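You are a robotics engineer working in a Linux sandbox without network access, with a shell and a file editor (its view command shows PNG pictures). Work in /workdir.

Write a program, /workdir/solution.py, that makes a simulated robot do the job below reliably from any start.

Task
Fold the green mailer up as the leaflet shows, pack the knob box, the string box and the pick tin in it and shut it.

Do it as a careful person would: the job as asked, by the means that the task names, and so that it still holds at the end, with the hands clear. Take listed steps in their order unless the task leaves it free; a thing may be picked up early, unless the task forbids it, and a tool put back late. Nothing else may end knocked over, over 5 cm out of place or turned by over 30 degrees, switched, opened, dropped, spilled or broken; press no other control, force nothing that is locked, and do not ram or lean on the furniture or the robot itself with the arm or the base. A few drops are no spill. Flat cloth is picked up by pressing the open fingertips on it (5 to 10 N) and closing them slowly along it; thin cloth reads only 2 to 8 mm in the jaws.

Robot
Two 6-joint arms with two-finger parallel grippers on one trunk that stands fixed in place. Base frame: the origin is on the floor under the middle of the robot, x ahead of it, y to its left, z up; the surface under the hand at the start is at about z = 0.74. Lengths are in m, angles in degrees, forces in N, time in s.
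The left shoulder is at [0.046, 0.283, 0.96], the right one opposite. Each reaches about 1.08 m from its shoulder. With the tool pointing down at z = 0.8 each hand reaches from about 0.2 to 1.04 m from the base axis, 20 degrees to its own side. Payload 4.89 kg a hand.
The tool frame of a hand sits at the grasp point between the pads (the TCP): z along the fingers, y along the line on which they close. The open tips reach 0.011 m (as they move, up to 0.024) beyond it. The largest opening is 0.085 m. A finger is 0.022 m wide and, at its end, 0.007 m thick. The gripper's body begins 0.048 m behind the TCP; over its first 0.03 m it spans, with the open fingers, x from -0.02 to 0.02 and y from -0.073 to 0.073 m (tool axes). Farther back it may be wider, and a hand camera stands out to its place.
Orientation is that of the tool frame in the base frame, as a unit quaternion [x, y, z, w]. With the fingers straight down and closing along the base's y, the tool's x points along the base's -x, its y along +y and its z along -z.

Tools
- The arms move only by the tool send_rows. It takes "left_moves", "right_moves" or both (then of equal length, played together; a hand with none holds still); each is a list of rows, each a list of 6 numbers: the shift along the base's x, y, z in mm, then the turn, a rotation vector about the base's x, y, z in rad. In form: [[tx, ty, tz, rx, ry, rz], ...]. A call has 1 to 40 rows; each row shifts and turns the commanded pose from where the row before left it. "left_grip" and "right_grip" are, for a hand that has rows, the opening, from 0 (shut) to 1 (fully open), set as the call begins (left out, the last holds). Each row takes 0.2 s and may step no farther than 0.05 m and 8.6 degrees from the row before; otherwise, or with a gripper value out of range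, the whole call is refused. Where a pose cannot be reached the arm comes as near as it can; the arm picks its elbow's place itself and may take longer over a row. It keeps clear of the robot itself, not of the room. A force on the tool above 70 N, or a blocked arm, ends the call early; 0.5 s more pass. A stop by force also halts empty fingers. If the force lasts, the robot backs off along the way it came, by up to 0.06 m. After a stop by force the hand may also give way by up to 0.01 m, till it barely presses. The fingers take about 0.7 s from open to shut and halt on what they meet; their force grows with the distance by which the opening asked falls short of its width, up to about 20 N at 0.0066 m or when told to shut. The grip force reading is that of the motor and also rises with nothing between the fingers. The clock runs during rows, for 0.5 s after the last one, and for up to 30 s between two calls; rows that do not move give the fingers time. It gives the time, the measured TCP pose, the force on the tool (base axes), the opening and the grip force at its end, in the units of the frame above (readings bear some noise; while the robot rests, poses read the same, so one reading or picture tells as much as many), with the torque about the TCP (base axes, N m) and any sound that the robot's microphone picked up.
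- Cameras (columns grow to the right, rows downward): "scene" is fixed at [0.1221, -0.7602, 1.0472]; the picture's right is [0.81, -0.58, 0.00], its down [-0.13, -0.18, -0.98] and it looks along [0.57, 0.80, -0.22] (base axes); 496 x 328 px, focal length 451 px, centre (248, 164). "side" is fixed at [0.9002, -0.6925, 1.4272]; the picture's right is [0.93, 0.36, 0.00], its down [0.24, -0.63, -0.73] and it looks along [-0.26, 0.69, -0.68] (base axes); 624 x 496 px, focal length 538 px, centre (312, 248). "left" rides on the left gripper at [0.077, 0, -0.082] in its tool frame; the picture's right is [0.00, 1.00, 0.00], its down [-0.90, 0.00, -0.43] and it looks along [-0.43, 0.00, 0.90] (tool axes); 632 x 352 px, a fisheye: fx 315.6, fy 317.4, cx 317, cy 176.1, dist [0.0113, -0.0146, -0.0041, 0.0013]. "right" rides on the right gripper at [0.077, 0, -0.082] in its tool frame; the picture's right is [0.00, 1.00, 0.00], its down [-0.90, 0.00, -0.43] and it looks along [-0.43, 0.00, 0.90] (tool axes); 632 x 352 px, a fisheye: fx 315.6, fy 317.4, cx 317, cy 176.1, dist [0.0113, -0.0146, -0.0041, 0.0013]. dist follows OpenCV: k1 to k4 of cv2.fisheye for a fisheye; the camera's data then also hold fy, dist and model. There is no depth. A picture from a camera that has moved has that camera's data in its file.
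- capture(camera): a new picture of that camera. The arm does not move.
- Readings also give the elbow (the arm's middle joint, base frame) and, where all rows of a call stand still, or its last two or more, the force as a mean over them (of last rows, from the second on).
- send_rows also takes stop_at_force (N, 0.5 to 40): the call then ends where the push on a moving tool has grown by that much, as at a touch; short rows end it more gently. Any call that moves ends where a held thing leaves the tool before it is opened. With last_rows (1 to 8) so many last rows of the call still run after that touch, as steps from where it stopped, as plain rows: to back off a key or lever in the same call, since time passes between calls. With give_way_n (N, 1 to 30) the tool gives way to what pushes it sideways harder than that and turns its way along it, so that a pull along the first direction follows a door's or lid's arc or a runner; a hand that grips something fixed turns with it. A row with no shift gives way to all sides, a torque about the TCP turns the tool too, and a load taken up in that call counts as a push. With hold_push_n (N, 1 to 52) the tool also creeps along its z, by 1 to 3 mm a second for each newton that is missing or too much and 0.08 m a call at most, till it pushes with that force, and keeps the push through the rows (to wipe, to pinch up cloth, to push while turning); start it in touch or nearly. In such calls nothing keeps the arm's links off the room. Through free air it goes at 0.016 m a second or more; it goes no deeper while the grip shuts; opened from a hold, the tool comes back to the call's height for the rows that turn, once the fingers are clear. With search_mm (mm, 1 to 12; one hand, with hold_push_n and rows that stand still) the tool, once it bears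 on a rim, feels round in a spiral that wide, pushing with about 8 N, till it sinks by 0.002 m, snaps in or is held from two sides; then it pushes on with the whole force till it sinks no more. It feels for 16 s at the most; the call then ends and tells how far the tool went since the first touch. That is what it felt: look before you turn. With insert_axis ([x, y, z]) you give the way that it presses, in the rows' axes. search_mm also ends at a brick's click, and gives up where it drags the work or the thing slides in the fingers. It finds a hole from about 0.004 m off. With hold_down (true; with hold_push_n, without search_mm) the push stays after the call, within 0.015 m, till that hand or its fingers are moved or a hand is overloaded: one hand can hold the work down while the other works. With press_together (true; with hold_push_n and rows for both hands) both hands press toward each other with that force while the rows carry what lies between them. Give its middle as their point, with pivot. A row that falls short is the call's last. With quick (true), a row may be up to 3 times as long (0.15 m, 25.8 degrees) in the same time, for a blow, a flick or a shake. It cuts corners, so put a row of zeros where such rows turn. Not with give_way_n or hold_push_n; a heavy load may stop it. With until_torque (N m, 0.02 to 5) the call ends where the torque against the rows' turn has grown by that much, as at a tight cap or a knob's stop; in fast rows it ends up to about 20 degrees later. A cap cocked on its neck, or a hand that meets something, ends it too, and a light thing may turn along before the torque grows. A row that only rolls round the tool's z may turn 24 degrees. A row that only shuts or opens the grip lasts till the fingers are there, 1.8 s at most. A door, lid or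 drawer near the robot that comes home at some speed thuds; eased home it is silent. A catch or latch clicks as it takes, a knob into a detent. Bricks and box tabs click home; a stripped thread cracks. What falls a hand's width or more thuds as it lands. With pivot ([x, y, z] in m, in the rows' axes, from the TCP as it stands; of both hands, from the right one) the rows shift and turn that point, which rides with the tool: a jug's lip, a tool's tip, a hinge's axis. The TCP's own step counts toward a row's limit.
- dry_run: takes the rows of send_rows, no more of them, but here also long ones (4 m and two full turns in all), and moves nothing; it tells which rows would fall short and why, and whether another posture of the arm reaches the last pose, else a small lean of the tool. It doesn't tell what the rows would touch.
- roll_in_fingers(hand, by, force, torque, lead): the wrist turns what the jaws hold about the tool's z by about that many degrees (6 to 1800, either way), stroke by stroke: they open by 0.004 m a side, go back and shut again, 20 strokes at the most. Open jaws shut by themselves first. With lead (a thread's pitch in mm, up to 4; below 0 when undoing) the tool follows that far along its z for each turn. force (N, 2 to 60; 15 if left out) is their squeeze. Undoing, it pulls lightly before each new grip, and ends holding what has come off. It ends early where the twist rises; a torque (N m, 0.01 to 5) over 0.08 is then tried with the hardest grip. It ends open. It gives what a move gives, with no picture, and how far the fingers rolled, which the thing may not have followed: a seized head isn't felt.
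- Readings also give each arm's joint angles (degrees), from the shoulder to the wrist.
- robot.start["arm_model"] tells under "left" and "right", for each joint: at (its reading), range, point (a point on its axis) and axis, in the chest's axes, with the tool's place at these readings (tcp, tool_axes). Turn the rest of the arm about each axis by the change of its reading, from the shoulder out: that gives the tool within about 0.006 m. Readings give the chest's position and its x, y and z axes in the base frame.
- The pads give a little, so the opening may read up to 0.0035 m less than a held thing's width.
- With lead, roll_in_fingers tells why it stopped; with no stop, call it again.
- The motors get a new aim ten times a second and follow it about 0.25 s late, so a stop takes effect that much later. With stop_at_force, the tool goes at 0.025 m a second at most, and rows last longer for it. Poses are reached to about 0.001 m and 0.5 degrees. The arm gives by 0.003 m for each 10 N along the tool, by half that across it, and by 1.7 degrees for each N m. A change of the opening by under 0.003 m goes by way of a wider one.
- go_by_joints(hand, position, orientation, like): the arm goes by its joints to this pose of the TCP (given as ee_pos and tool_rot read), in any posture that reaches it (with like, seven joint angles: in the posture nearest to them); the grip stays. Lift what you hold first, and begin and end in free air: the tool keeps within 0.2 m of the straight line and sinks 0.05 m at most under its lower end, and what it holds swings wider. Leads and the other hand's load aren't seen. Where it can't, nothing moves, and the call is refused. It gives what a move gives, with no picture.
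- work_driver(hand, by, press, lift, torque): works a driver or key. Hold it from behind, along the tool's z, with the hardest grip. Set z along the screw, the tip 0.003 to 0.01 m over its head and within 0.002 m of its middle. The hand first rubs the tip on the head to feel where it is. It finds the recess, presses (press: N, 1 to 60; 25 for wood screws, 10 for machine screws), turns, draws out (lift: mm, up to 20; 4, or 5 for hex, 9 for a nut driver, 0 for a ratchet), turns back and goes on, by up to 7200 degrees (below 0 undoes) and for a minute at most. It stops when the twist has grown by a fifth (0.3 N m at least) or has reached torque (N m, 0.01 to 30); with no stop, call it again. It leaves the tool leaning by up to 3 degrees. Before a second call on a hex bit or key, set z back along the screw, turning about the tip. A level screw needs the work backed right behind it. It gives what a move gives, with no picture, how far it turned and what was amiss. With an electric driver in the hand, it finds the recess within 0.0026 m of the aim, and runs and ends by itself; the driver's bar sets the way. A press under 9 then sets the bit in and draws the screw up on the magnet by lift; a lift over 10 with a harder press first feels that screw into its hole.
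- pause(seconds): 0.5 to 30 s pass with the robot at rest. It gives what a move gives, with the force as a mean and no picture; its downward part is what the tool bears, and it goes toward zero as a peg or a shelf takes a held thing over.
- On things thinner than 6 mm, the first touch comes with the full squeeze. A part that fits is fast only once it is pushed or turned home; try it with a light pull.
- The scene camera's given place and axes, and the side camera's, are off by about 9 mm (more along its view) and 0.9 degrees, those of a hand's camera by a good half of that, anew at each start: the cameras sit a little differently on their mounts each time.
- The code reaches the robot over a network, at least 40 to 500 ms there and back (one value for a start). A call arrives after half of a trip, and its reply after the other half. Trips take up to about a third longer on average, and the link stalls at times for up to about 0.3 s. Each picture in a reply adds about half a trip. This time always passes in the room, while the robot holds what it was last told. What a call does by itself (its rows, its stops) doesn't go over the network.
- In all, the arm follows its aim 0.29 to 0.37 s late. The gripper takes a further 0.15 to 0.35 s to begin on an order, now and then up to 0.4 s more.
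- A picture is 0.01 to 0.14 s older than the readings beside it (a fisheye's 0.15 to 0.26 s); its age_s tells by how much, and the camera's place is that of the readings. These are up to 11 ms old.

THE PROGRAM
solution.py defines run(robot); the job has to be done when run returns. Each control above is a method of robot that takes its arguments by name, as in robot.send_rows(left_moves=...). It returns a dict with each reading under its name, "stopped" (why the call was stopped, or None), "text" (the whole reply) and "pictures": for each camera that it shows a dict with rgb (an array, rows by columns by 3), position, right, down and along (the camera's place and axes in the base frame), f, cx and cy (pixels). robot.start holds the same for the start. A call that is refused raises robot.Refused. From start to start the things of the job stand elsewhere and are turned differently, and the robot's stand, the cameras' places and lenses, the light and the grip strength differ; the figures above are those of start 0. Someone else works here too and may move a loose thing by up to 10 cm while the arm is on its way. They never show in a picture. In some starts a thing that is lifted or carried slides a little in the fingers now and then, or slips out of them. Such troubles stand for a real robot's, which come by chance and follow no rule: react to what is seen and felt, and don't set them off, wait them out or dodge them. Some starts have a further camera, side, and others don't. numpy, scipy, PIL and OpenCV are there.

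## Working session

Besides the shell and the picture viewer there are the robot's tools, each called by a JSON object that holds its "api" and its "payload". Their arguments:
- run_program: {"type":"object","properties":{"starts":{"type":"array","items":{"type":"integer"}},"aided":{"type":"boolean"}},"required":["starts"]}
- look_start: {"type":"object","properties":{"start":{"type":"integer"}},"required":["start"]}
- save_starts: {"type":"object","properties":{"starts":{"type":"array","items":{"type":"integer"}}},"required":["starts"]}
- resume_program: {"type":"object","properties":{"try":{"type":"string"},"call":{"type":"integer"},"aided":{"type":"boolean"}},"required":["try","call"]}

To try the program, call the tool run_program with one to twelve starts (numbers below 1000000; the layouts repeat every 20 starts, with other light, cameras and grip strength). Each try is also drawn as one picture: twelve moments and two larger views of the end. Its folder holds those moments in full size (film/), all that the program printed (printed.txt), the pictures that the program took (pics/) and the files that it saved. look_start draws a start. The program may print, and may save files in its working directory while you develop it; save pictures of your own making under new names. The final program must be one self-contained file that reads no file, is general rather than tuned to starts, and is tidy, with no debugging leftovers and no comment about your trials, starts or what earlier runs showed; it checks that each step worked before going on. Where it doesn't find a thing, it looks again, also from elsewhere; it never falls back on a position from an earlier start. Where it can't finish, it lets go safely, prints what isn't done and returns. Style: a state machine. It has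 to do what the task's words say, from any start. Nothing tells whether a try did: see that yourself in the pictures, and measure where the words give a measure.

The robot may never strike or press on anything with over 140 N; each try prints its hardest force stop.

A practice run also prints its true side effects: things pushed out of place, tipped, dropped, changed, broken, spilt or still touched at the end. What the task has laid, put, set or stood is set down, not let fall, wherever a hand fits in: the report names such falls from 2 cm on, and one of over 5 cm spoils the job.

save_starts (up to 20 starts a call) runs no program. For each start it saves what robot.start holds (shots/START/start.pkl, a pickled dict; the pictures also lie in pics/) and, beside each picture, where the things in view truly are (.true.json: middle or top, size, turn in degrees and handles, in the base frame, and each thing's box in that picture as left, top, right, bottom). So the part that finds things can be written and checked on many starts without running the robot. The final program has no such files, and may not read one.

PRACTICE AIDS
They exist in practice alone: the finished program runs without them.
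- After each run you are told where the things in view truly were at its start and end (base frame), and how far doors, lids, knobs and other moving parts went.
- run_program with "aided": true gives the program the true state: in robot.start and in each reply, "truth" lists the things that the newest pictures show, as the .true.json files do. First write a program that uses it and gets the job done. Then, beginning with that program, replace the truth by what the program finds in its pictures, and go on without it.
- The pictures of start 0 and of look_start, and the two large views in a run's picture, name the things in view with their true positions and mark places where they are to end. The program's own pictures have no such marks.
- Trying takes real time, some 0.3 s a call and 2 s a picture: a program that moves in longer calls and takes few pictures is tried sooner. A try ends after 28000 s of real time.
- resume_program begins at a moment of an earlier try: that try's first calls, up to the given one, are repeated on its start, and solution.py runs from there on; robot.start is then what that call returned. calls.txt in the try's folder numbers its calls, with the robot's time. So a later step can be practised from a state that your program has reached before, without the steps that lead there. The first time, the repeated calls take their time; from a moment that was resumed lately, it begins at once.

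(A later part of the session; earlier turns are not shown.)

```bash
cd /workdir/work; cat mk.py; cat sw.py; cat x1.py; cat src/p0_head.py
```

```text
import sys,glob,zlib,base64,ast,argparse
p=argparse.ArgumentParser(); p.add_argument('--final',action='store_true'); p.add_argument('--resume',nargs=2); p.add_argument('--until',type=int,default=99); p.add_argument('--fails',type=int,default=99); p.add_argument('--extra'); a=p.parse_args()
s=''.join(open(f).read() for f in sorted(glob.glob('/workdir/work/src/p*.py')))
if a.final: s=''.join(l for l in s.splitlines(True) if 'DEBUG' not in l)
else:
    r=None
    if a.resume: r=(int(a.resume[1]),base64.b64encode(zlib.compress(open(glob.glob(f'/workdir/runs/{a.resume[0]}/**/state_{a.resume[1]}.pkl',recursive=True)[0],'rb').read())).decode())
    s+=open('/workdir/work/dbg.py').read()+f'RESUME={r!r}\nUNTIL={a.until}\nFAILS={a.fails}\n'+(open(a.extra).read() if a.extra else '')
ast.parse(s); open('/workdir/solution.py','w').write(s)
import symtable,builtins
T=symtable.symtable(s,'s','exec'); known={x.get_name() for x in T.get_symbols() if x.is_assigned() or x.is_imported() or x.is_namespace()}|set(dir(builtins))|{'experiment'}
def walk(t):
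    for x in t.get_symbols():
        if x.is_global() and x.get_name() not in known: print('UNDEFINED',x.get_name(),'in',t.get_name())
    for c in t.get_children(): walk(c)
walk(T)
import sys,re,glob
for f in sorted(glob.glob(f'/workdir/runs/{sys.argv[1]}*/log.txt')):
    on=False; out=''
    for l in open(f):
        l=l.replace('/_go','')
        if l.startswith('=='):
            if out: print(out); out=''
            on='lock the' in l
            if on: s='r' if 'right' in l else 'l'; out=f.split('/')[3][-3:]+s+l.split()[-1]+'@'+l.split()[1]+':'
        elif on:
            if ' PIC' in l: 
                m=re.findall(rf' (?:{s}([OTI]|FE|BE)|([FB]))=(-?[\d.]+)',l); out+=' '+''.join(f'{a or b}{float(c):.0f}' for a,b,c in m) if m else ''
            elif 'FAIL' in l: out+=' FAIL'
            elif re.match(r'\d+ fold_side\d+( |/set_grip)',l): out+=' |'+re.findall(r' w([\d.]+)',l)[-1].replace('0.0','0')+('!' if 'left the tool' in l else '')
            elif 'press_tab_home ' in l:
                m=re.search(r'[LR]\[\s*(\S+)\s+\S+\s+([\d.]+)\s*\] F\[\s*\S+\s+\S+\s+(-?[\d.]+)',l)
                if float(m[3])>2: out+=f' t{m[1]},{m[2]}/{float(m[3]):.0f}'
            if 'click' in l: out+=' CLICK'
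    if out: print(out)
_og=Arms.go
def _go(s,hand,*p,**k):
    r=_og(s,hand,*p,**k); w=_who()
    if ('fold_side' in w or 'shut' in w) and not any(x in w for x in ('square','lift_edge','inspect','press_tab','steady','stand_by')): s.robot.capture(hand)
    return r
Arms.go=_go
"""Fold the green mailer, pack the three parts in it and shut it.

Lengths are in mm, angles in degrees and forces in N. "Table" coordinates are the base frame
with z = 0 on the table top. "Mailer" coordinates have their origin under the middle of the
mailer's floor, x along its long side and y toward the lid.
"""
from collections import namedtuple

import cv2
import numpy as np
from scipy import ndimage
from scipy.spatial.transform import Rotation

TABLE_TOP = np.array([0.0, 0.0, 740.0])
HANDS = ("left", "right")


class StepFailed(Exception):
    """A step did not have the effect that it should have had."""


def unit(v):
    v = np.asarray(v, float)
    return v / (np.linalg.norm(v, axis=-1, keepdims=True) + 1e-12)


def heading(angle):
    return np.stack([np.cos(np.radians(angle)), np.sin(np.radians(angle))], -1)


def wrap(angle):
    return (angle + 180) % 360 - 180


def placed(points, pose):
    """Plane points of a frame at pose (x, y, yaw), in the coordinates of that pose."""
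    return np.asarray(points, float) @ heading([pose[2], pose[2] + 90]) + pose[:2]


def unplaced(points, pose):
    return (np.asarray(points, float) - pose[:2]) @ heading([pose[2], pose[2] + 90]).T
```

```bash
cd /workdir/work; python sw.py 042 | cut -c1-330; cat dbg.py; ls /workdir/runs/042_start107 | head -40
```

```text
100r0@240: B82 F91B89 |0 I20T2 |0 I22T4O38 |0 O85I20 |0 T74I36O90 |0 T135I-21O41FE87 |42.6 I0T121O31 |77.0 I82FE92O75T38BE92 |79.6 I77FE88T42BE88 |74.6 I68T50O73 |70.9 I63T54O71 |70.4 |84.9 I56T60 |84.9 |84.2 BE89 |82.7 BE88 |82.0 |82.5 O70 |87.2 I53T62 |85.6 FE99O73 |83.7 FE100O76T64 |82.8 FE88 |79.7 |79.3 O75 |86.6 I55T62 |84.
100r1@339: |0.1 |0.1 O84BE94 |0.1 I71T48FE94O56BE96 |0.1 I-9T131F90O26FE82BE94 |40.2 I43FE91T112O5 |40.2 FE95F89I59O10 |28.1 BE95I60 |18.5 I59T109 |11.9 I57O12T106 |3.1 FE90O4T105 |3.1 I60F91O2 |22.2 FE92I66F90O7T104 |28.1 FE94I64O11T106 |18.1 I61 |12.1 |3.0 FE90I58O4 |3.0 I59F91O2 |22.3 FE95I65F89O12 |28.1 T107 |18.0 I60 |12.1 
100r2@404:
102r0@267: F84B81 F90B88 |0.2 I22 |0.2 I24T2O38 |0.2 T1O86I22 |0.2 T77I40O90 |0.2 T141I-30O43FE87BE84 |43.8 I-3T122O33BE89 |84.9 I81FE90O76T40 |85.7 I71FE88O75T48 |85.7 I60T57O73 |85.7 |86.4 |87.8 I30O71T82 |87.4 I26O75T83FE104BE96B89 |86.7 I33T79O79FE109BE95 |85.9 I54T65FE100 |85.2 I55T64FE94BE92 |85.5 I59T62FE89BE89 |87.3 I87O
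102r1@368: B89 |0.4 FE93BE95 |0.4 O86 |0.4 I71T48FE99BE100O54 |0.4 I-18T138O30FE85BE91 |40 I35FE94T120O7BE94 |40 FE99BE99I50F89O9T118 |28.2 FE101BE101I51 |18.0 I50O11T116 |11.9 FE99BE100T114 |3.2 FE92BE95O5 |3.2 I51F91O4 |21.9 FE95I58O9 |28.0 I56F90 |18.2 FE99BE98I52O10 |11.6 I50T113 |3.3 FE92BE95F89O4 |3.3 F91 |22.0 FE95I54O8T1
102r2@445:
105r0@221: T0 F85B81 F91B89 I22 |0 |0 I24T2O39 |0 O87I22 |0 T75I40O90 |0 T138I-27O44FE88BE85 |44.6 I-3T122O34 |85.1 I71O75T49BE88 |85.8 I66T53 |86.3 I58T59O72 |86.8 I57O70 |86.8 |88.3 I37O68T76 |87.5 I30FE103O72T81BE91 |87.1 FE107O74BE90 |86.9 I40FE92T73 |86.9 I43T71FE88BE88 |86.9 I45T69O73 |88.1 I26O72T84 |86.9 I24FE102O76 |86.
105l0@312: |0 I20 |0 I29T3O35 |0 T1O83I25 |0 T69I47O90 |0 T132I-20O44FE86 |44.2 I1T120O30 |86.5 I55FE88O70T61BE89 |87.1 I51T65BE88 |87.1 |87.1 O68 |87.6 |88.1 I40T74O67 |88.1 I28T82FE104O72BE104 |87.6 I26FE106O74BE105 |86.7 I38T75FE90BE92 |87.6 I42T72FE88O73BE88 |87.6 |87.6 BE89 |85.8 I48O80FE95BE91 |84.1 I63T66O84FE94 |63.7 T91
105l1@400: |0.2 FE89 |0.2 O85BE90 |0.2 I67T53FE92BE93O53 |0.2 I-10T129O33FE85 |40.9 I41T114FE90O6 |39.6 FE95BE95I54O9 |27.9 FE97BE97 |17.8 O10 |12.1 I53T110 |2.7 FE90BE93O3 |3.1 FE91BE94O4 |21.7 FE95I59O9 |28.1 |18.1 I55 |11.9 I53O11 |2.9 FE90BE93O4 |2.9 |22.2 FE95BE94I61O10 |27.9 I59 |18.2 FE96I56 |12.0 FE94I53 |2.5 FE90BE93O3 
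105l2@465:
106r0@245: B79 F93B89 |0.2 I21 |0.2 I24T2O39 |0.2 T1O84I21 |0.2 T68I42F91O90 |0.2 T134I-24O45BE85 |42.4 I-2T120O36BE86 |44.4 FAIL
106r1@296: B86T50I60 FE88BE88 FAIL
106r2@304: FAIL
106r3@312:
107r0@221: T0 F78B82 F89B88 |0.1 I17 |0.1 I26T5O35 |0.1 T4O86I23 |0.1 T84I37O90FE90 |0.1 T144I-30O38FE84 |44.9 I-2T124O27FE88 |86.5 I35T78O69BE99 |87.8 O67BE87 |88.2 |88.2 I37O66 |88.2 |88.2 T76BE89B89 |88.2 I27T84O68FE106BE107 |88.2 I18T90O70FE118BE120 |88.2 I26T84FE98O68BE100 |88.2 I33T79FE90BE92 |88.2 I35T78 |88.2 I38T75 |88.
107r1@315: |0.2 BE96 |0.2 O86 |0.2 I51FE94T67BE97O53 |0.2 I-21T138O34FE84BE96 |41.1 I18T128O14FE94 |40.6 FE107BE108F84I27O8B86T139 |28.8 FE112BE114O10T141 |18.6 FE105BE107I25F83T138 |12.6 FE100BE101O8T136 |3.2 FE91BE96O1T135 |3.6 FE93I30F88O0 |21.9 FE94O1T138 |28.1 FE96O2 |18.2 FE98BE98I27F87O6T136 |12.1 I26O7T135 |3.1 FE92BE96O
107r2@379: |0 |0 T82O83 |0 I38T78FE100BE101O55 |0 I10T129O18F90FE97BE96 |39.8 I21F89FE88O2 |40.4 FE103BE104F86I27O6T139 |28.6 I28 |18.2 FE108BE109O7 |12.6 FE99BE100I26T135 |2.8 FE92BE96F84O3 |3.4 BE97F87 |21.9 FE94BE96I30O1B88T138 |27.8 |18.1 I28O4T136 |11.9 FE92I27O1T134 |3.3 BE92O3 |3.4 FE93I29F92O0B92T137 |22.3 FE96BE96F90I31
107r3@453: |0.1 T78 |0.1 T82O83 |0.1 I35FE101BE102O53 |0.1 I16T130O15FE96BE96 |39.8 I21FE88O0 |40 FE100BE100F87I27O4T140 |28.0 FE104BE105T141 |18.0 FE101BE102F86O6T138 |11.9 FE97BE98T136 |3.1 FE91BE96O0T134 |3.6 FE93I30F89 |21.9 FE95I33T137 |28.0 F88I31O2 |18.2 FE96BE97I28O5T136 |12.1 I26F87O6T135 |3.7 FE92BE96O1 |3.7 I28F89O0 |
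112r0@226: F82B82 F89B89 I21 |0.1 T0 |0.1 I23T2O39 |0.1 O87I21 |0.1 T78I39O90 |0.1 T138I-26O43FE85BE90 |43.5 I-2T121O33FE87 |59.4 I116T13FE94O84F92BE94B92 |52.3 I121T12FE89O85BE89 |26.0 I126T10O87 |25.0 I118T20 |25.0 I114T25 |25.0 I109T32 |25.0 I102T39 |34.5 I98T43 |34.5 |34.5 I102T41 |34.5 |34.5 I99T46 |34.5 I86T59 |34.5 I68T76
112r1@320: |0 BE92 |0 |0 I84FE94T37BE94O52 |0 I-13T135O27FE83BE92 |39.9 I46FE90T111O4 |39.9 FE95BE95I62F87O11T108 |28.1 FE96BE96 |17.6 FE95BE95T105 |11.8 I60O13T103 |3.1 FE91BE92O5 |3.1 I64F92O4 |22.1 FE94BE94I68F89O13 |27.9 |17.9 |11.9 |3.1 FE91BE92I67O3 |3.1 I70F93O0T97 |22.0 FE94I76F89T94 |28.6 I74 |18.4 FE92I68F88T97 |12.0 F
112r2@384: |0 T67 |0 T87O76I10F75FE97BE97B75 |0 T65I53O96FE112BE112B76 |0 FAIL
112r3@398: I5T69FE89 BE81 FAIL
114r0@186: F84 F90B88 |0 I20 |0 I28T3O36 |0 T1O85I25 |0 T77I44O90 |0 T136I-23O40BE84 |44.0 I1T120O31BE90B89 |86.3 I71FE93O72T47BE92 |86.5 I70FE88T48BE88 |86.5 I63O71T54 |83.7 I60T57 |83.3 |88.0 I38O68T76 |87.2 I36FE92O72BE110 |86.9 O74BE117B90 |85.5 I47T68BE102 |83.3 I48FE88O73BE88 |82.9 T67 |87.2 I46T69 |86.3 I44O77FE106T71 |85
114r1@291: |0 BE91 |0 |0 I68FE92T52BE93O51 |0 I-3T125O28FE94BE83B90 |39.6 I48T107O6BE91 |40.3 BE95I62O11 |28.0 FE96BE97 |17.9 T105 |12.0 I60F89O13T103 |3.2 FE91BE92O6 |3.2 |22.1 FE93BE93I70O8B93T102 |28.0 FE94BE95I67O12T103 |18.2 I63 |11.9 I60 |3.0 FE91BE91O6 |3.0 I62F90 |21.6 I71O0T99 |27.3 I70O5T101 |17.7 FE94BE94I64O12T102 |1
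114r2@359: |0.3 T55 |0.3 T63O85BE91 |0.3 I54FE95T64BE95O51 |0.3 I43T104O17B90 |40.2 I53O2T100BE91 |40.2 BE94I61O11T107 |27.9 F89 |18.0 T105 |11.9 I59O13T103 |3.2 FE91BE91O7 |3.2 I61F91O6 |22.0 F90I69T100 |28.0 FE94BE94I68O12T101 |17.9 I64 |12.4 FE96I59BE97O13T103 |3.3 FE91BE91F89O7 |3.3 I60F92 |21.5 FE92F90I70O0T100 |27.7 |17.7 
114r3@423: |0 T62 |0 T80O79F80I18FE94B80 |0 T78I52O92FE99BE99 |0 FAIL
115r0@210: F90B89 I20 |0 |0 I29T2O35 |0 T1O84I25 |0 T73I45O90 |0 T140I-28O42FE85BE85 |43.0 I-2T121O34 |75.9 I78FE88O74T42BE88 |79.5 I73T46 |76.1 I70O73T49 |71.1 I63T55O72 |71.1 |85.0 I55T61 |85.3 |83.5 |82.1 |81.8 |81.8 O71 |86.5 |84.6 |83.4 |82.5 |82.1 |82.1 |86.9 |83.9 t91.3,52.1/19 t92.8,66.4/7 t92.7,65.9/10 T56 FAIL
115r1@307: F88 FAIL
115r2@324: F87 |0 |0 O84 |0 I75FE96T45O54BE90 |0 I-12T132O27FE81 |39.9 I43FE89O4T115 |39.9 FE95BE95I57O10T112 |28.0 |17.6 T110 |12.0 I55O12T108 |3.2 FE91BE91O4 |3.2 I57F88 |22.1 F87I66O0T105 |27.7 |18.1 FE94BE94I60O11T107 |11.9 I57 |3.3 FE90BE90I56O4 |3.3 F88 |21.7 FE94BE94I62F87O11T109 |28.2 I61 |18.0 I58 |12.1 I55 |3.1 FE90BE9
115r3@411: |0 |0 T66O85BE89 |0 I54T63FE94O56BE91 |0 I38T108O17BE95 |40 I49FE89O2T106BE89 |40 FE95BE95I57O10T112 |27.8 |17.9 FE92BE92O5T109 |11.9 O8T107 |3.1 O6 |3.1 F89O4 |22.0 FE94BE95I64F87O11T108 |28.3 I62 |18.1 I58 |11.9 I56 |3.1 FE91BE91O5T107 |3.1 F89O4 |22.1 FE95BE90F87I68O0T102 |27.8 |18.1 FE93I62 |11.8 FE91I61 |3.2 |3.2
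116r0@205: F83B83 F90B89 |0 I19T5 |0 I22T7O38 |0 T5O85I19 |0 T81I35O90 |0 T138I-26O43FE86BE91 |42.7 I-4T123O34 |48.0! |69.1 I66FE88O75T53BE88 |73.3 I64T55 |73.3 I67T52 |69.7 I64T54O74 |69.7 |83.4 I52O72T64 |82.2 I55T61 |81.2 I61O74T56BE89 |80.6 BE88 |79.6 |79.6 |85.9 |83.3 |81.2 BE89 |80.6 BE88 |80.1 |80.1 O72 |86.2 |82.9 t90.3,
116r1@305: I30T26O21B6 FAIL
116r2@311: FAIL
116r3@317: F76 FAIL
117r0@241: F86B78 F91B87 B89 |0 I21 |0 I24T2O39 |0 T1O85I22 |0 T73I40O90 |0 T138I-27O44FE93BE85 |42.3 I-1T119O35 |77.5 I82FE88O76T39BE88 |82.4 I77T43 |79.3 I72O74T48 |74.7 I66T52 |74.7 O73 |86.8 I58T59 |86.2 FE90 |86.2 FE93 |85.0 I59FE88 |84.0 |83.4 |86.7 I54O72T62 |86.1 I52FE100O76T65 |85.3 I53O79 |84.2 I63T58FE89 |83.7 I69T54 
117r1@345: F90 |0.2 FE95 |0.2 O85 |0.2 I74T46BE94O54 |0.2 I-14T135O26BE83B90 |40.4 I40T116O6BE91 |40.4 BE96I55O9T114 |28.2 FE99BE99I56 |18.0 I54O11T112 |11.9 FE97BE97T110 |3.4 FE91BE91O4B89 |3.4 F92B91 |22.3 FE95BE95I59O9T113 |28.0 I58 |18.2 FE96BE96I55O10T111 |11.5 FE95BE94I53 |3.2 FE91BE91O4T110 |3.2 I55F93 |21.9 FE93BE93I64O6
117r2@420:


# ======== development wrapper
import pickle,zlib,base64,time,re,traceback,sys
np.set_printoptions(precision=1,suppress=True,linewidth=250)
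_L=open('log.txt','w'); _T={}; _N=[0,0.]
def log(*a): print(*a,file=_L,flush=True)
_NM={'front wall':'front','back wall':'back','lid':'lid','tuck flap':'tuck'}
for _w,_s in (('left',-1),('right',1)):
    for _a,_b in (('lid wing','wing'),('front ear','front ear'),('back ear','back ear'),('outer wall','outer'),('wall top','top'),('inner wall','inner')): _NM[_w+' '+_a]=(_b,_s)
def _sh(k): return {'front':'F','back':'B','lid':'LID','tuck':'TF'}[k] if isinstance(k,str) else 'lr'[k[1]>0]+''.join(w[0] for w in k[0].split()).upper()
def _who(): return '/'.join([f.name+(str(f.lineno) if i==0 else '') for i,f in enumerate([f for f in traceback.extract_stack() if 'solution' in f.filename and f.name not in ('run','work_through','<lambda>','act','send','move','go','send_rows','_who','capture','_insp','shift','_go')])])
class _R:
    def __init__(s,r): s.r=r; s.Refused=r.Refused; s.start=r.start; s.job=None; s.old={}
    def send_rows(s,**k):
        r=s.r.send_rows(**k); _N[0]+=1; _N[1]=r['clock']; a=s.job.arms; a.reading=r
        ex=[l for l in r['text'].split('\n') if not l.startswith(('left','right','chest','clock','stops so'))]
        log(_N[0],_who(),*[f"{h[0].upper()}{a.tip(h)} F{a.force(h)} w{a.opening(h):.1f}" if h+'_moves' in k else (f"({h[0]}F{a.force(h)})" if h in s.job.holds else '') for h in HANDS],*[e[:150] for e in ex])
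        return r
    def capture(s,camera):
        r=s.r.capture(camera=camera); _N[0]+=1; ch=[]
        for k in list(_T): del _T[k]
        for t in r.get('truth',[]):
            n=t['name']
            if n[13:] in _NM:
                k=_NM[n[13:]]; _T[k]=t['now']
                if abs(t['now']-s.old.get(k,0))>1: s.old[k]=t['now']; ch.append(f"{_sh(k)}={t['now']}")
            elif n in ('green mailer','knob box','string box','pick tin'):
                _T[n]=np.r_[np.array(t['centre'])*1000,t['yaw'],t['tilt']]
                if abs(_T[n]-s.old.get(n,0)).max()>1.5: s.old[n]=_T[n]; ch.append(f"{n}{np.r_[unplaced(_T[n][:2],s.job.frame()),_T[n][2],wrap(t['yaw']-s.job.frame()[2]),t['tilt']]}")
        log(_N[0],'PIC',camera,*ch); return r
_fit=Mailer.fit; _S=[]
def _f(s,*a,**k): r=_fit(s,*a,**k); _S.append(round(float(r),2)); return r
Mailer.fit=_f; _oi=Workplace.inspect
def _insp(s,side,ranges=None,*a,**k):
    _S.clear()
    try: return _oi(s,side,ranges,*a,**k)
    finally:
        m=s.mailer; t=_T.get('green mailer')
        log('  SEE',_N[0],HAND_ON[side][0],_S,m.pose if t is None else np.r_[unplaced(t[:2],m.pose),wrap(t[3]-m.pose[2])],*[f"{_sh(k)}={v:.0f}"+(f"({_T[k]:.0f})" if k in _T else '') for k,v in m.folds.items() if k in (ranges or {}) or (abs(_T[k]-v)>2.5 if k in _T else k in ('front','back'))])
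Workplace.inspect=_insp
class _D(list):
    def append(s,x): log('   item score',x)
DEBUG=_D()
def _dump(job,i):
    d={k:v for k,v in job.__dict__.items() if k not in ('robot','arms','mailer','layout','items','holds')}
    pickle.dump(dict(i=i,d=d,sent=job.arms.sent,offset=job.arms.offset,reading={k:v for k,v in job.arms.reading.items() if k not in('pictures','truth','arm_model')},mailer=job.mailer and job.mailer.__dict__,
        layout=job.layout and (job.layout.corner,np.uint8(np.minimum(job.layout.room,250)),np.uint8(np.minimum(job.layout.headroom,250))),items={k.name:v for k,v in job.items.items()},holds={k:tuple(v) for k,v in job.holds.items()}),open(f'state_{_N[0]}.pkl','wb'))
def run(robot):
    global STATES
    R=_R(robot); i0=0
    global RESUME
    if robot.start.get('clock',9)<1: RESUME=None
    if RESUME:
        S=pickle.loads(zlib.decompress(base64.b64decode(RESUME[1]))); _N[0]=RESUME[0]; R.start=S['reading']
    job=R.job=Job(R)
    if RESUME:
        i0=S['i']; job.__dict__.update(S['d']); job.arms.sent=S['sent']; job.arms.offset=S['offset']; job.mailer=Mailer([0,0,0]); job.mailer.__dict__.update(S['mailer'])
        job.layout=L=Layout.__new__(Layout); L.plan=Plan([]); L.corner=S['layout'][0]; L.room,L.headroom=map(np.float32,S['layout'][1:])
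        job.items={k:S['items'][k.name] for k in ITEMS}; job.holds={k:Hold(*v) for k,v in S['holds'].items()}
        if 'experiment' in globals(): return experiment(job,robot)
    class Stop(Exception): pass
    fails=[0]
    def wrapped(i,st):
        def act(job):
            _dump(job,i); log('==',_N[0],f'{_N[1]:.0f}s',st.goal,job.attempt)
            if i>=UNTIL or fails[0]>=FAILS: raise Stop
            try: return st.action(job)
            except StepFailed as e:
                log('!! FAIL',e); fails[0]+=not any(w in str(e) for w in('missed','left the fingers')); raise
        return st._replace(action=act)
    STATES=tuple(wrapped(i,s) for i,s in enumerate(STATES))
    try: print('undone',[s.goal for s in work_through(job,i0)][:1])
    except Stop: print('stop')
calls.txt
film
film.png
log.txt
pics
printed.txt
solution.py
state_0.pkl
state_10.pkl
state_105.pkl
state_137.pkl
state_156.pkl
state_182.pkl
state_197.pkl
state_221.pkl
state_23.pkl
state_315.pkl
state_379.pkl
state_453.pkl
state_62.pkl
state_71.pkl
```

```bash
cd /workdir/work; cat src/p1_model.py; diff bak/src_041/p7_states.py src/p7_states.py | grep -n -A22 -B3 'hook\|over_top' | head -120
```

```text
# ---------------------------------------------------------------- the mailer's shape

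CARD = 3.0
Panel = namedtuple("Panel", "name parent hinge outward outline")


def _panels():
    def across(half):
        return half + [(-x, y) for x, y in reversed(half)]

    notch = [(11.2 * np.cos(a), -112.2 + 11.2 * np.sin(a)) for a in np.radians([0, 25, 50, 75])]
    panels = [
        Panel("floor", None, None, None, across([(98.3, -51.6), (98.3, 51.6)])),
        Panel("front", "floor", (0, -51.6), (0, -1),
              across(notch[::-1] + [(95, -112.2), (95, -51.6)])),
        Panel("back", "floor", (0, 51.6), (0, 1), across([(95, 51.6), (95, 112.5)])),
        Panel("lid", "back", (0, 112.5), (0, 1), across([(87.1, 112.5), (87.1, 212.3)])),
        Panel("tuck", "lid", (0, 212.3), (0, 1),
              across([(82.3, 212.3), (82.3, 247), (79.7, 256.5), (73, 264), (63, 267)])),
    ]
    ear = [(95, 53.7), (142, 56), (142, 94.4), (117, 109), (95, 110)]
    wing = [(87.1, 115.5), (102, 119.4), (119, 131.3), (139, 157.2), (139, 187.3), (87.1, 206.2)]
    for s in (1, -1):
        for name, parent, outline in (
            ("front ear", "front", [(x, -y) for x, y in reversed(ear)]),
            ("back ear", "back", ear),
            ("wing", "lid", wing),
            ("outer", "floor", [(98.3, -52.5), (159.6, -52.5), (159.6, 52.5), (98.3, 52.5)]),
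            ("top", ("outer", s), [(159.6, -48.6), (166.2, -48.6), (166.2, 48.6), (159.6, 48.6)]),
            ("inner", ("top", s), [(166.2, -48.6), (225.6, -45.6), (225.6, 45.6), (166.2, 48.6)]),
        ):
            panels.append(Panel((name, s), parent, (s * outline[0][0], 0), (s, 0),
                                [(s * x, y) for x, y in outline][::s]))
    return panels


class Shape:
    """The blank as hinged panels, with points spaced along every panel's edges."""

    CELL, REACH = 0.5, 300

    def __init__(self):
        self.panels = _panels()
        self.index = {p.name: i for i, p in enumerate(self.panels)}
        self.chart = np.full((int(2 * self.REACH / self.CELL),) * 2, 255, np.uint8)
        points, normals, owners = [], [], []
        for i, panel in enumerate(self.panels):
            corners = np.array(panel.outline, float)
            cv2.fillPoly(self.chart, [np.rint((corners + self.REACH) / self.CELL).astype(np.int32)], i)
            for a, b in zip(corners, np.roll(corners, -1, 0)):
                n = max(1, int(np.linalg.norm(b - a) / 6))
                points += [a + (b - a) * (k + 1) / (n + 1) for k in range(n)]
                normals += [unit([b[1] - a[1], a[0] - b[0]])] * n
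                owners += [i] * n
        self.points, self.normals, self.owner = map(np.array, (points, normals, owners))
        self.cut = self.panel_at(self.points + self.normals) == 255

    def panel_at(self, points):
        cell = np.clip(np.rint((points + self.REACH) / self.CELL), 0, len(self.chart) - 1).astype(int)
        return self.chart[cell[..., 1], cell[..., 0]]

    def borne_by(self, names):
        """Indices of the named panels and of all that hang on them."""
        names = set(names)
        for panel in self.panels:
            if panel.parent in names:
                names.add(panel.name)
        return [self.index[name] for name in names]

    def frames(self, pose, folds):
        """Axes and origin of each panel's middle plane in table coordinates."""
        axes = [Rotation.from_euler("z", pose[2], degrees=True).as_matrix()]
        origins = [np.array([pose[0], pose[1], CARD / 2])]
        for panel in self.panels[1:]:
            k, (ox, oy) = self.index[panel.parent], panel.outward
            turn = cv2.Rodrigues(np.radians(folds.get(panel.name, 0.0)) * np.array([oy, -ox, 0.0]))[0]
            hinge = np.array([*panel.hinge, 0.0])
            origins.append(origins[k] + axes[k] @ (hinge - turn @ hinge))
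            axes.append(axes[k] @ turn)
        return np.array(axes), np.array(origins)

    def hits(self, frames, eye, targets):
        """For each panel and target: the part of the way from the eye at which the ray meets it."""
        axes, origins = frames
        start = np.einsum("pij,pi->pj", axes, eye - origins)[:, None]
        way = (targets - eye) @ axes
        part = -start[..., 2] / np.where(abs(way[..., 2]) < 1e-9, 1e-9, way[..., 2])
        met = self.panel_at(start[..., :2] + part[..., None] * way[..., :2])
        return np.where((met == np.arange(len(axes))[:, None]) & (part > 0), part, np.inf)

    def edges(self, frames, eye):
        """Edge points at which green should end as seen from the eye.

        Gives their panels, their places in those panels' frames, and the directions away
        from the green and along the edge.
        """
        axes, origins = frames[0][self.owner], frames[1][self.owner]
        middle = origins + np.einsum("nij,nj->ni", axes[:, :, :2], self.points)
        outward = np.einsum("nij,nj->ni", axes[:, :, :2], self.normals)
        sight = unit(eye - middle)
        face = axes[:, :, 2] * np.sign(np.sum(axes[:, :, 2] * sight, 1))[:, None]
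        aside = unit(np.cross(np.cross(face, outward), sight))
        aside *= np.sign(np.sum(aside * outward, 1))[:, None]
        point = middle + CARD / 2 * np.where(self.cut[:, None], face, aside)
        distance = np.linalg.norm(eye - point, axis=1)
        inside = self.hits(frames, eye, point - 2 * aside)
        inside[self.owner, np.arange(len(point))] = np.inf
        outside = self.hits(frames, eye, point + 5 * aside).min(0)
        in_view = np.minimum(inside.min(0), outside) > 1 - 4 / distance
        cut_shows = self.cut & (CARD * np.sum(outward * sight, 1) / distance > 0.006)
        keep = in_view & (np.isinf(outside) | cut_shows)
        local = np.einsum("nij,ni->nj", axes, point - origins)
        return self.owner[keep], local[keep], aside[keep], np.cross(face, outward)[keep]


SHAPE = Shape()
25->             return [((0, 62.6, 1.5) + Rotation.from_euler("x", a, degrees=True).apply(arm),
26->                      stance((0, np.interp(a, [10, 35], [15, 0])))) for a in angles]
27-188c207,208
28:<             arms.go("right", *hook(np.linspace(folds["back"], 80, 17)), step=8, rest=3)
29----
30:>             arms.go("right", *hook(np.linspace(folds["back"], 30, 7)), step=5, rest=0)
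31:>             arms.go("right", *hook(np.linspace(35, 80, 10)), step=8, rest=3)
32-277a298,301
33:>         def over_top(angle):
34->             rotation = leaning(np.interp(angle, [20, 120], [55, 15]))
35->             return on_flap((98.3 * side, -8, 62.8), (0, 0, 1), (-side, 0, 0), angle, 17, rotation)
36-> 
37-286c310
38-<             arms.go(hand, (240 * side, -8, 10),
39----
40->             arms.go(hand, (244 * side, -8, 19), (240 * side, -8, 11),
41-290c314,317
42-<                 *[about_hinge(a, 52) for a in np.linspace(18, 78, 10)], (115 * side, -8, 42), rest=0)
43----
44->                 *[about_hinge(a, 52) for a in np.linspace(18, 78, 10)], step=15)
45->         arms.resync(hand)
46:>         arms.go(hand, *map(over_top, np.linspace(0, 122, 13)), step=6, rest=3)
47:>         arms.go(hand, *map(over_top, np.linspace(100, 0, 6)), (115 * side, -8, 42), rest=0)
48-334c361,363
49-<         pose = Plan([self.capture("left")]).find_item(item)
50----
51->         view = self.capture("left")
52->         view.clear[:] = 1  # The fingers hide none of the floor, and an item in its shade is as dark as they.
53->         pose = Plan([view]).find_item(item)
54-341a371,375
55->     def pose_inside(self, item):
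56->         pose = self.look_inside(item)
57->         require(pose is not None, f"the {item.name} is not in the mailer")
58->         return pose
59-> 
60-347,348c381
61-<         pose = self.look_inside(item) if self.attempt else None
62-<         if pose is None:
63----
64->         if not self.attempt or self.look_inside(item) is None:
65-357,367c390,392
66-<             pose = self.pose_inside(item)
67-<         square = stance((0, -22), heading(-90 - 11 * end))  # Sets the finger's sloping back along the item.
68-<         for _ in range(2):
69-<             if not end or pose[0] * end + item.width / 2 > 72:
```

```bash
cd /workdir/work; python sw.py 041 | cut -c1-420 | grep -v '^...[rl][123]' 
```

```text
100r0@227: B83 F93B90 I22 |0 T0 |0 I25T2O38 |0 T1O78I23 |40.1 O90 |40.9 I70O88T77F91 |27.3 I80O90T78 |21.5! |18.7 I98T69FE90BE90 |9.6 I111 |9.6 |9.3 |22.6 I102T64 |28.4 I95O88 |17.9 I104T65 |12.1 I110O90 |9.1 T67I113 |9.1 |22.5 I100T64 |28.9 I94O89T62 |18.9 I104T64 |12.7 T66I111O90 |9.1 T68I112 |9.1 |22.1 I100T65 t94.8,65.2/2 t94.8,64.8/7 t94.7,64.7/10 T44I67 FAIL
101r0@193: F85 F91B89 I22 |0.2 |0.2 I24T2O39 |0.2 T1O75I22 |39.6 O86 |39.9 I47O89T98 |26.9 I59O90 |17.8! |17.8 I88T80 |11.9! CLICK |11.9 I100BE90 |9.4 |9.4 |22.6 I98 t93.6,64.9/3 t93.4,64.4/8 t93.4,64./11 I91
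101l0@264: |0 I17T6 |0 I20T8O40 |0 T6O79I18 |40.2 O90 |40.9 I44T99FE91 |28.5 I57 |20.4 I84T82FE90BE92 |11.5! CLICK |11.9 T81I98BE90 |9.5 T82 |9.5 |22.3 I96 t-93.1,64.6/2 t-93.4,64.3/6 t-92.9,63.8/8 I92
102r0@217: F83 F90B88 |0 I20 |0 I22T4O38 |0 T3O78I20 |39.4 O89 |40.8 I43O90T99 |28.0 I56FE94BE90 |20.9 I77O89T88FE91 |13.9 T71I102 |9.6 T69I111O90FE90 |9.6 T74I106 |23.1 I102T77 |28.9 |18.4 I101T78 |12.2 |9.4 T80 |9.4 CLICK |22.7 I99 t92.8,65./3 t92.7,64.5/8 I94
102l0@293: |0 I20T2 |0 I26T5O36 |0 T3O75I23 |40.3 O87 |40.3 I47O89T98BE90 |28.0! |29.1 I56 |19.8 I82T84 |25.8! |12.0 T70I107 |9.2 I110O90 |9.2 FE90 |22.5 I103T76 |27.9 |18.3 I101T78 |12.3 T79I100 |9.7 CLICK |9.7 |22.4 t-93.,65.1/2 t-92.9,64.8/5 t-92.3,64.3/9 I94
103r0@220: T0 F82 F90B88 |0 I20T2 |0 I23T4O39 |0 T3O75I21 |40.1 O88 |41.0 I45O90T99 |29.3 I56FE94 |21.0 I81O89FE90T85 |12.8! CLICK |12.8 T80I100O90 |9.7 |9.7 |22.9 I98T81 t93.2,64.7/5 t93.2,64.3/8 t93.1,63.8/13 I90
103l0@293: |0 I20 |0 I28T3O36 |0 T1O76I24 |39.5 O88 |40.6 I56O90T87 |28.9 I59T96 |20.9 I75O89T89FE91BE90 |15.3! |11.9 T69I109FE90 |9.7 I110O90 |9.7 |21.9 I106T73 |28.4 T74 |18.8 T76I103 |11.9 T78I102 |9.6 |9.6 |22.4 |28.0 |18.3 I100T79 |12.1 |9.4 CLICK |9.4 |22.8 t-92.3,64.8/4 t-92.4,64.7/6 t-91.9,64.1/10 I94
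104r0@227: F93B89 |0.1 I20T0 |0.1 FAIL
104l0@328: |0 I7T15 |0 I8T18O38 |0 T16O78 |39.9 O89 |40.3 I43O90T99 |27.7 I57 |19.0 I89T78 |11.7! CLICK |11.7 T81I98FE90 |9.6 T82 |9.6 |21.9 t-93.1,64.8/2 t-93.,64.4/6 t-92.7,64.1/10 I91
106r0@241: T0 F84B81 F90B88 |0 I22 |0 I31T3O34 |0 T1O76I25 |40 O88 |40.4 I124FE92T20BE91 |28.0 I136O90FE90T19BE90 |19.4 I130T34 |13.6 I126T47 |9.2 I123T57 |9.2 I121T59 |22.2 I118T46 |28.4 I113O89T43 |18.3 I123 |12.8 T50O90 |9.1 T57 |9.1 I121T59 |21.9 I117T47 |28.4 I113O89T44 |18.3! |18.9 I122 |11.0 T54O90 |9.1 T58 |9.1 T59 |22.5 I116T47 t93.6,65.5/6 t93.5,65.2/9 T33I77 FAIL
107r0@198: F81B83 F90B89 |0 I21 |0 I27T3O35 |0 FAIL
107l0@302: |0 I20 |0 FAIL
109r0@224: B79 F92B90 I17 |0.4 T5 |0.4 I20T6O38 |0.4 T5O76I18 |39.9 O88 |40.6 I66FE92T80F91 |28.0 I68O90T90 |19.0 I87O89T80 |11.8 I107T69FE90 |9.1 I111 |9.1 I109T71O90 |22.1 I107T72 |28.1 |18.3 I106T73 |11.9 |9.5 T76 |9.5 I104 |22.3 I103 |28.5 |18.0 |12.4 |9.6 |9.6 T77 |22.7 I102 t92.8,64.8/4 CLICK t93.,64.3/9 I96
109l0@310: |0 I21T2 |0 I23T4O38 |0 T3O76I21 |40.1 O88 |40.1 I46O89T98BE92 |29.2 I56O90 |19.4 I85T82 |15.3! |13.4 T72I102FE90BE90 |9.2 T69I111 |9.2 |22.0 I104T76 |28.2 |18.1 I102T77 |11.9 T78I101 |9.6 |9.6 |22.0 |28.1 |18.3 I99T80 |12.6 CLICK |9.4 |9.4 |21.9 t-92.2,65./2 t-92.3,64.6/6 t-92.2,64.3/10 I94
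110r0@192: B82 F90B89 |0 I20T-1 |0 I29T3O36 |0 T1O78I25 |39.4 O89 |40.9 I54O90T89 |27.5 I58T98 |20.6 I79T86FE93BE92 |11.1! |13.3 CLICK T80I100FE90BE90 |9.4 |9.4 |22.9 I98T81 t93.,64.8/3 t93.2,64.5/6 t93.2,64.3/11 I91
110l0@259: |0.1 I20 |0.1 I27T3O36 |0.1 T1O74I23 |39.4 O86 |39.9 I48O89T98BE90 |27.4 I57O90T99 |19.4! |19.4 I88T78O89 |26.4! |12.5 T70I105 |9.8 I110O90 |9.8 CLICK T80I100 |21.4 t-93.4,65.2/3 t-92.6,64.7/6 t-92.1,64.3/9 I93
111r0@211: F84B83 F90B89 I21 |0 |0 I24O39 |0 O79I22 |39.5 O90 |40.8 I44T99 |27.6 I58FE94 |19.6 I86T80 |10.6 I110T69FE91 |9.3 I111FE90 |9.3 |22.6 I103T76 |28.5 |18.2 I102T77 |13.2 |9.7 |9.7 T79 |22.3 I100BE90 |27.9 CLICK |18.4 T80 |12.8 |9.8 |9.8 |22.8 I98 t92.9,64.8/6 t92.7,64.3/8 I94
111l0@300: |0 I19T-1 |0 I28T3O36 |0 T1O75I24 |40 O88 |40.2 I56T89BE91 |26.5 I59O90T99FE92 |18.4 I89O89T79 |10.5 I110T69FE90BE90 |9.1 T71 |9.1 |21.9 T70 |27.9 |18.5 I97T71 |14.3! |11.8 T69I109 |9.0 T71 |9.0 |22.0 T70 |27.9 |18.8 I97 |10.9 I108 |9.6 I110 |9.2 |21.9 I105T74 t-93.5,65./4 CLICK t-93.5,64.6/8 t-93.1,63.8/12 I92
112r0@229: T1 B82 F89B90 |0 I20 |0 I28T3O36 |0 T1O78I25 |39.9 O89 |41.1 I119O90T24 |26.3 I134FE91T22 |19.8 I130FE90T34BE90 |13.7 I125T48 |9.2 I122T57 |9.2 I120T59 |22.7 I117T46 |28.3 I113T43 |17.5 I123 |14.0! |12.8 T50 |9.1 T57I122 |9.1 T60I120 |22.7 I116T47 |28.4 I112T44 |17.8 I122 |13.4! |13.0 T48I124 |9.2 T57I122 |9.2 T60I120 |22.8 I115T48 t92.7,65.2/2 t92.6,64.9/6 t92.3,64.5/12 B88T33I76 FAIL
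114r0@220: T0 F86B76 F93B88 |0 I21 |0 I24T2O39 |0 T1O76I22 |39.4 O88 |40.5 I51FE94T93F91 |29.1 I56O90T99 |19.9 I82O89T84FE90 |13.3 I102T71 |9.2 I110T70 |9.6 O90 |22.0 I104T75 |28.2 |18.7 I102T78 |12.5 |9.7 T79 |9.7 |22.8 CLICK I99T80 t93.3,65.2/3 t93.,64.3/8 t92.9,64.2/10 I93
114l0@298: |0 I20 |0 I27T5O36 |0 T3O76I24 |39.7 O88 |40.1 I47O90T98BE93 |29.3 I56FE93BE92 |20.3 I81T84FE89BE90 |13.6 I104T71 |9.3 I110 |9.3 |23.0 I104T76 |28.3 |18.7 I101T78 |12.6 |9.7 T79 |9.7 |22.9 CLICK I100 t-92.5,65./5 t-92.2,64.5/7 I95
```

```bash
cd /workdir/runs; for r in 042_start113 042_start107; do echo $r; awk '/^==/{on=($0~/raise the back/)} on' $r/log.txt | grep -v 'steady\|back_off\|/inspect' | cut -c1-170 | head -24; done; echo; for r in 04[012]*; do echo -n "$r: "; awk '/^==/{on=($0~/raise the back/); t=($0~/bend the tuck/)} t&&/SEE/{tf=$NF} on&&/SEE/{s=s" "$0} END{print tf, s}' $r/log.txt | grep -o 'TF=[0-9]*([0-9]*)\|B=[0-9]*([0-9]*)' | tr '\n' ' '; echo; done
```

```text
042_start113
== 133 272s raise the back wall 0
143 PIC right
  SEE 143 r [0.83, 0.87, 0.86] [-1.3 -1.4  0.6] B=-0(-0)
144 raise_back1276 (lF[-0.4 -3.2 36. ]) R[ -0.8 279.9  39.5] F[ 0.2  0.3 -0.4] w0.0
145 raise_back1277 (lF[-1.5 -1.2 36.8]) R[ -0.1 189.8 116.9] F[-0.1  0.4  1.1] w0.0
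146 raise_back1278 (lF[-1.5 -2.4 36.6]) R[ -0.1  56.9 172.9] F[ 0.2 -0.1 -0. ] w0.0
147 raise_back1279 (lF[-1.6 -2.4 36.8]) R[ -0.2 172.5 133.9] F[0.2 0.6 0. ] w0.0
148 raise_back1280 (lF[-1.4 -3.  36.4]) R[ -0.3 217.1 148.1] F[-0.4  0.1 -0.8] w0.0
149 raise_back1281 (lF[-2.2 -2.7 36.1]) R[211.6  29.1 140.3] F[-0.4  0.4 -0.6] w0.0
151 PIC right
  SEE 151 r [0.87, 0.87, 0.84] [-1.5 -1.5  0.6] B=-0(0)
!! FAIL the back wall did not come off the table
== 154 322s raise the back wall 1
155 PIC right
  SEE 155 r [0.87, 0.87, 0.85] [-1.5 -1.6  0.6] B=-0(0)
156 raise_back1276 (lF[-0.2 -2.8 36.3]) R[  0.7 280.7  37.7] F[-0.6  0.2  0. ] w0.1
157 raise_back1277 (lF[-2.3 -2.6 36.9]) R[ -0.2 189.8 116.8] F[ 0.4  0.4 -0.6] w0.1
158 raise_back1278 (lF[-1.5 -2.3 36.4]) R[ -0.2  57.4 171.2] F[ 0.1 -0.1 -0. ] w0.1
159 raise_back1279 (lF[-1.4 -2.5 36.7]) R[  0.2 170.6 132.6] F[-0.4  0.3  0. ] w0.1
160 raise_back1280 (lF[-0.5 -2.8 37.3]) R[ -0.1 216.1 148.9] F[ 0.6 -0.6 -0.3] w0.1
161 raise_back1281 (lF[-2.2 -0.2 36.8]) R[207.8  32.1 142.1] F[-0.2 -0.4 -0.4] w0.1
163 PIC right
  SEE 163 r [0.89, 0.89, 0.85] [-1.7 -1.7  0.5] B=-0(0)
!! FAIL the back wall did not come off the table
042_start107
== 137 256s raise the back wall 0
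148 PIC right
  SEE 148 r [0.85, 0.85, 0.88] [-1.2 -1.6  0.2] B=-0(-0)
149 raise_back1276 (lF[-1.  -2.9 37.7]) R[ -0.8 278.2  36.7] F[ 0.3  0.4 -0.1] w0.1
150 raise_back1277 (lF[-1.5 -2.8 37.9]) R[  0.1 187.9 116.4] F[1.1 2.9 1.3] w0.1
151 raise_back1278 (lF[-0.9 -2.4 37.3]) R[  0.3  56.3 172.4] F[-0.8  0.9  2.3] w0.1
152 raise_back1279 (lF[-1.3 -2.7 37.3]) R[ -1.  169.9 134.6] F[1.1 2.4 2.1] w0.1
153 raise_back1280 (lF[-1.1 -1.9 36. ]) R[  0.4 215.5 146.7] F[ 1.  -0.7 -0.1] w0.1
154 raise_back1281 (lF[-0.5 -2.4 37.2]) R[208.7  29.3 137.4] F[-1.   1.   0.4] w0.1
156 PIC right B=30.3
  SEE 156 r [0.88, 0.88, 0.91] [-1.4 -1.4  0.3] B=31(30)

040_start100: TF=44(45) B=33(32) 
040_start102: TF=44(44) B=32(32) 
040_start103: TF=44(43) B=32(31) 
040_start109: TF=44(45) B=33(32) 
040_start112: TF=45(45) B=32(32) 
040_start114: TF=45(44) B=33(32) 
041_start100: TF=45(47) B=33(32) 
041_start101: TF=45(45) B=34(33) 
041_start102: TF=43(44) B=32(32) 
041_start103: TF=44(44) B=34(31) 
041_start104: TF=42(44) B=33(32) 
041_start106: TF=42(44) B=33(32) 
041_start107: TF=43(45) B=32(31) 
041_start109: TF=43(45) B=32(32) 
041_start110: TF=44(45) B=33(32) 
041_start111: TF=44(44) B=33(33) 
041_start112: TF=44(45) B=33(32) 
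041_start114: TF=44(43) B=32(32) 
042_start100: TF=43(44) B=33(32) 
042_start102: TF=42(43) B=34(28) 
042_start105: TF=43(45) B=32(31) 
042_start106: TF=42(45) B=32(31) 
042_start107: TF=44(44) B=31(30) 
042_start108: 
042_start112: TF=47(46) B=34(33) 
042_start113: TF=44(44) 
042_start114: TF=45(45) B=32(30) 
042_start115: TF=45(46) B=34(33) 
042_start116: TF=46(46) B=34(33) 
042_start117: TF=43(45) B=33(32) 
```

```bash
cd /workdir/runs; cut -c1-230 042_start108/log.txt | tail -32; grep -n -B2 -A2 'above\|70 N\|was stopped' 042_start105/log.txt 042_start117/log.txt | cut -c1-260 | head -30
```

```text
16 clear_space1111/pick/set_grip L[458.7  46.5   7. ] F[0.  0.2 0.2] w40.1 
17 clear_space1111/pick/carry L[459.1  46.3  45.4] F[-0.   0.2  0.1] w40.1 
18 clear_space1113/carry L[432.2 206.5  20.5] F[ 0.1  0.1 -0.4] w40.1 
19 clear_space1114/set_down/carry L[432.6 206.9   7.2] F[-0.  -0.7  3.8] w40.1  stopped in row 8 (left hand): the force on the tool changed by as much as was asked; the commanded pose now lies on the row's line, as far along as th
20 clear_space1114/set_down/set_grip L[432.6 206.8   7.2] F[ 0.1 -0.1  0. ] w47.7 
21 clear_space1116 L[431.2 207.4  88.9] F[-0.4 -0.3  0.7] w47.7 
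22 PIC left pick tin[ 438.  207.  748. -176.    0.]
   item score (0.88, 0.88)
== 22 38s turn the mailer to the robot 0
23 place_blank1127/look_at_blank/views_from L[471.  -73.2 230.8] F[ 0.1 -0.5 -0. ] w47.7 R[ 469.4 -413.2  230.7] F[ 0.1  0.5 -0.2] w85.3
24 PIC right
25 PIC left
26 place_blank1138/slide_blank L[557.1 -62.2  44.3] F[1.4 0.6 0.1] w0.0 R[ 330.3 -382.    58.9] F[0.2 0.1 0.1] w0.0
!! FAIL the left hand did not get where it was sent
27 back_off966 L[557.9 -62.9  85.9] F[-0.1 -0.   0.3] w9.9 
28 back_off966  R[ 330.3 -381.8   84.8] F[-0.4  0.1  0. ] w9.9
== 28 49s turn the mailer to the robot 1
29 place_blank1127/look_at_blank/views_from L[470.7 -75.3 229.7] F[-0.2  0.1  0.6] w9.9 R[ 472.8 -413.8  230.7] F[0.3 0.3 0.7] w9.9
30 PIC right
31 PIC left
32 place_blank1138/slide_blank L[557.2 -62.4  43.5] F[-0.3 -0.3  0.4] w0.0 R[ 326.9 -380.7   63.3] F[ 0.2 -0.2  0.1] w0.0
!! FAIL the left hand did not get where it was sent
33 back_off966 L[556.8 -62.7  85.4] F[ 0.  -0.1  0.2] w9.9 
34 back_off966  R[ 326.3 -380.6   84.8] F[-0.3  0.2 -0.2] w10.0
== 34 58s turn the mailer to the robot 2
35 place_blank1127/look_at_blank/views_from L[471.4 -71.8 228.8] F[-0.6  0.3  0.2] w9.9 R[ 472.7 -411.9  227.9] F[0.2 0.3 0.5] w10.0
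36 PIC right
37 PIC left
38 place_blank1138/slide_blank L[557.6 -63.6  44.2] F[0.5 0.1 0.1] w0.0 R[ 328.3 -383.1   60.7] F[ 0.1  0.4 -0.7] w0.0
!! FAIL the left hand did not get where it was sent
39 back_off966 L[557.9 -63.1  85. ] F[0.1 0.2 0.2] w9.8 
40 back_off966  R[ 326.9 -383.2   85.3] F[ 0.1  0.1 -0. ] w9.9
042_start105/log.txt-82-70 fold_front1229/lift_edge/press (lF[-1.3  5.3 36.3]) R[  28.6 -126.3   -0.3] F[0.3 0.5 1.3] w0.0
042_start105/log.txt-83-71 fold_front1229/lift_edge/press (lF[-1.5  5.4 36.2]) R[  28.6 -126.4   -0.3] F[-0.9 -1.1  2.6] w0.0
042_start105/log.txt:84:72 fold_front1229/lift_edge/press (lF[-1.6  5.9 36. ]) R[  28.8 -124.    -0. ] F[ 0.3 -1.9  6. ] w0.0 stopped in row 4 (right hand): the force on the tool passed its limit at 70 N (the readings are from after the stop); the commanded po
042_start105/log.txt-85-73 fold_front1229/lift_edge/press/renew_holds L[ 0.3 31.9  3.4] F[-6.3  0.6 43.7] w0.0 
042_start105/log.txt:86:!! FAIL a move was stopped (stopped in row 4 (right hand): the force on the tool passed its limit at 70 N (the readings are from after the stop); the commanded pose is now the measured one)
042_start105/log.txt-87-74 back_off966 (lF[-6.2  0.2 43.4]) R[  28.9 -123.8   84.8] F[ 0.  -0.   0.2] w9.9
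042_start105/log.txt-88-75 back_off968 (lF[-6.2  0.1 43.4]) R[ 230.4 -124.8   99.5] F[ 0.7 -0.2 -0.4] w9.9
--
042_start117/log.txt-54-45 place_blank1138/slide_blank/press L[362.3  20.3   3. ] F[-1.2  4.8 15.1] w0.0 R[ 551.3 -257.9    3.2] F[-2.5 -0.3 14.4] w0.5
042_start117/log.txt-55-46 place_blank1138/slide_blank L[494.9  40.8   3.2] F[-7.2  3.4 17.9] w0.0 R[ 425.3 -286.9    3.6] F[ 7.1 -3.7 16.5] w0.5
042_start117/log.txt:56:47 place_blank1138/slide_blank L[573.2   7.1   4.1] F[1.2 0.7 2. ] w0.0 R[ 363.4 -254.4    3.7] F[-0.6 -0.2  2.9] w0.5 stopped in row 26 (right hand): the force on the tool passed its limit at 70 N (the readings are from after the stop)
042_start117/log.txt:57:!! FAIL a move was stopped (stopped in row 26 (right hand): the force on the tool passed its limit at 70 N (the readings are from after the stop); the commanded pose is now the measured one)
042_start117/log.txt-58-48 back_off966 L[572.4   6.2  85.1] F[-0.1 -0.1  0.1] w9.9 
042_start117/log.txt-59-49 back_off966  R[ 362.2 -255.7   83.5] F[-0.6  0.4  0.2] w10.9
```

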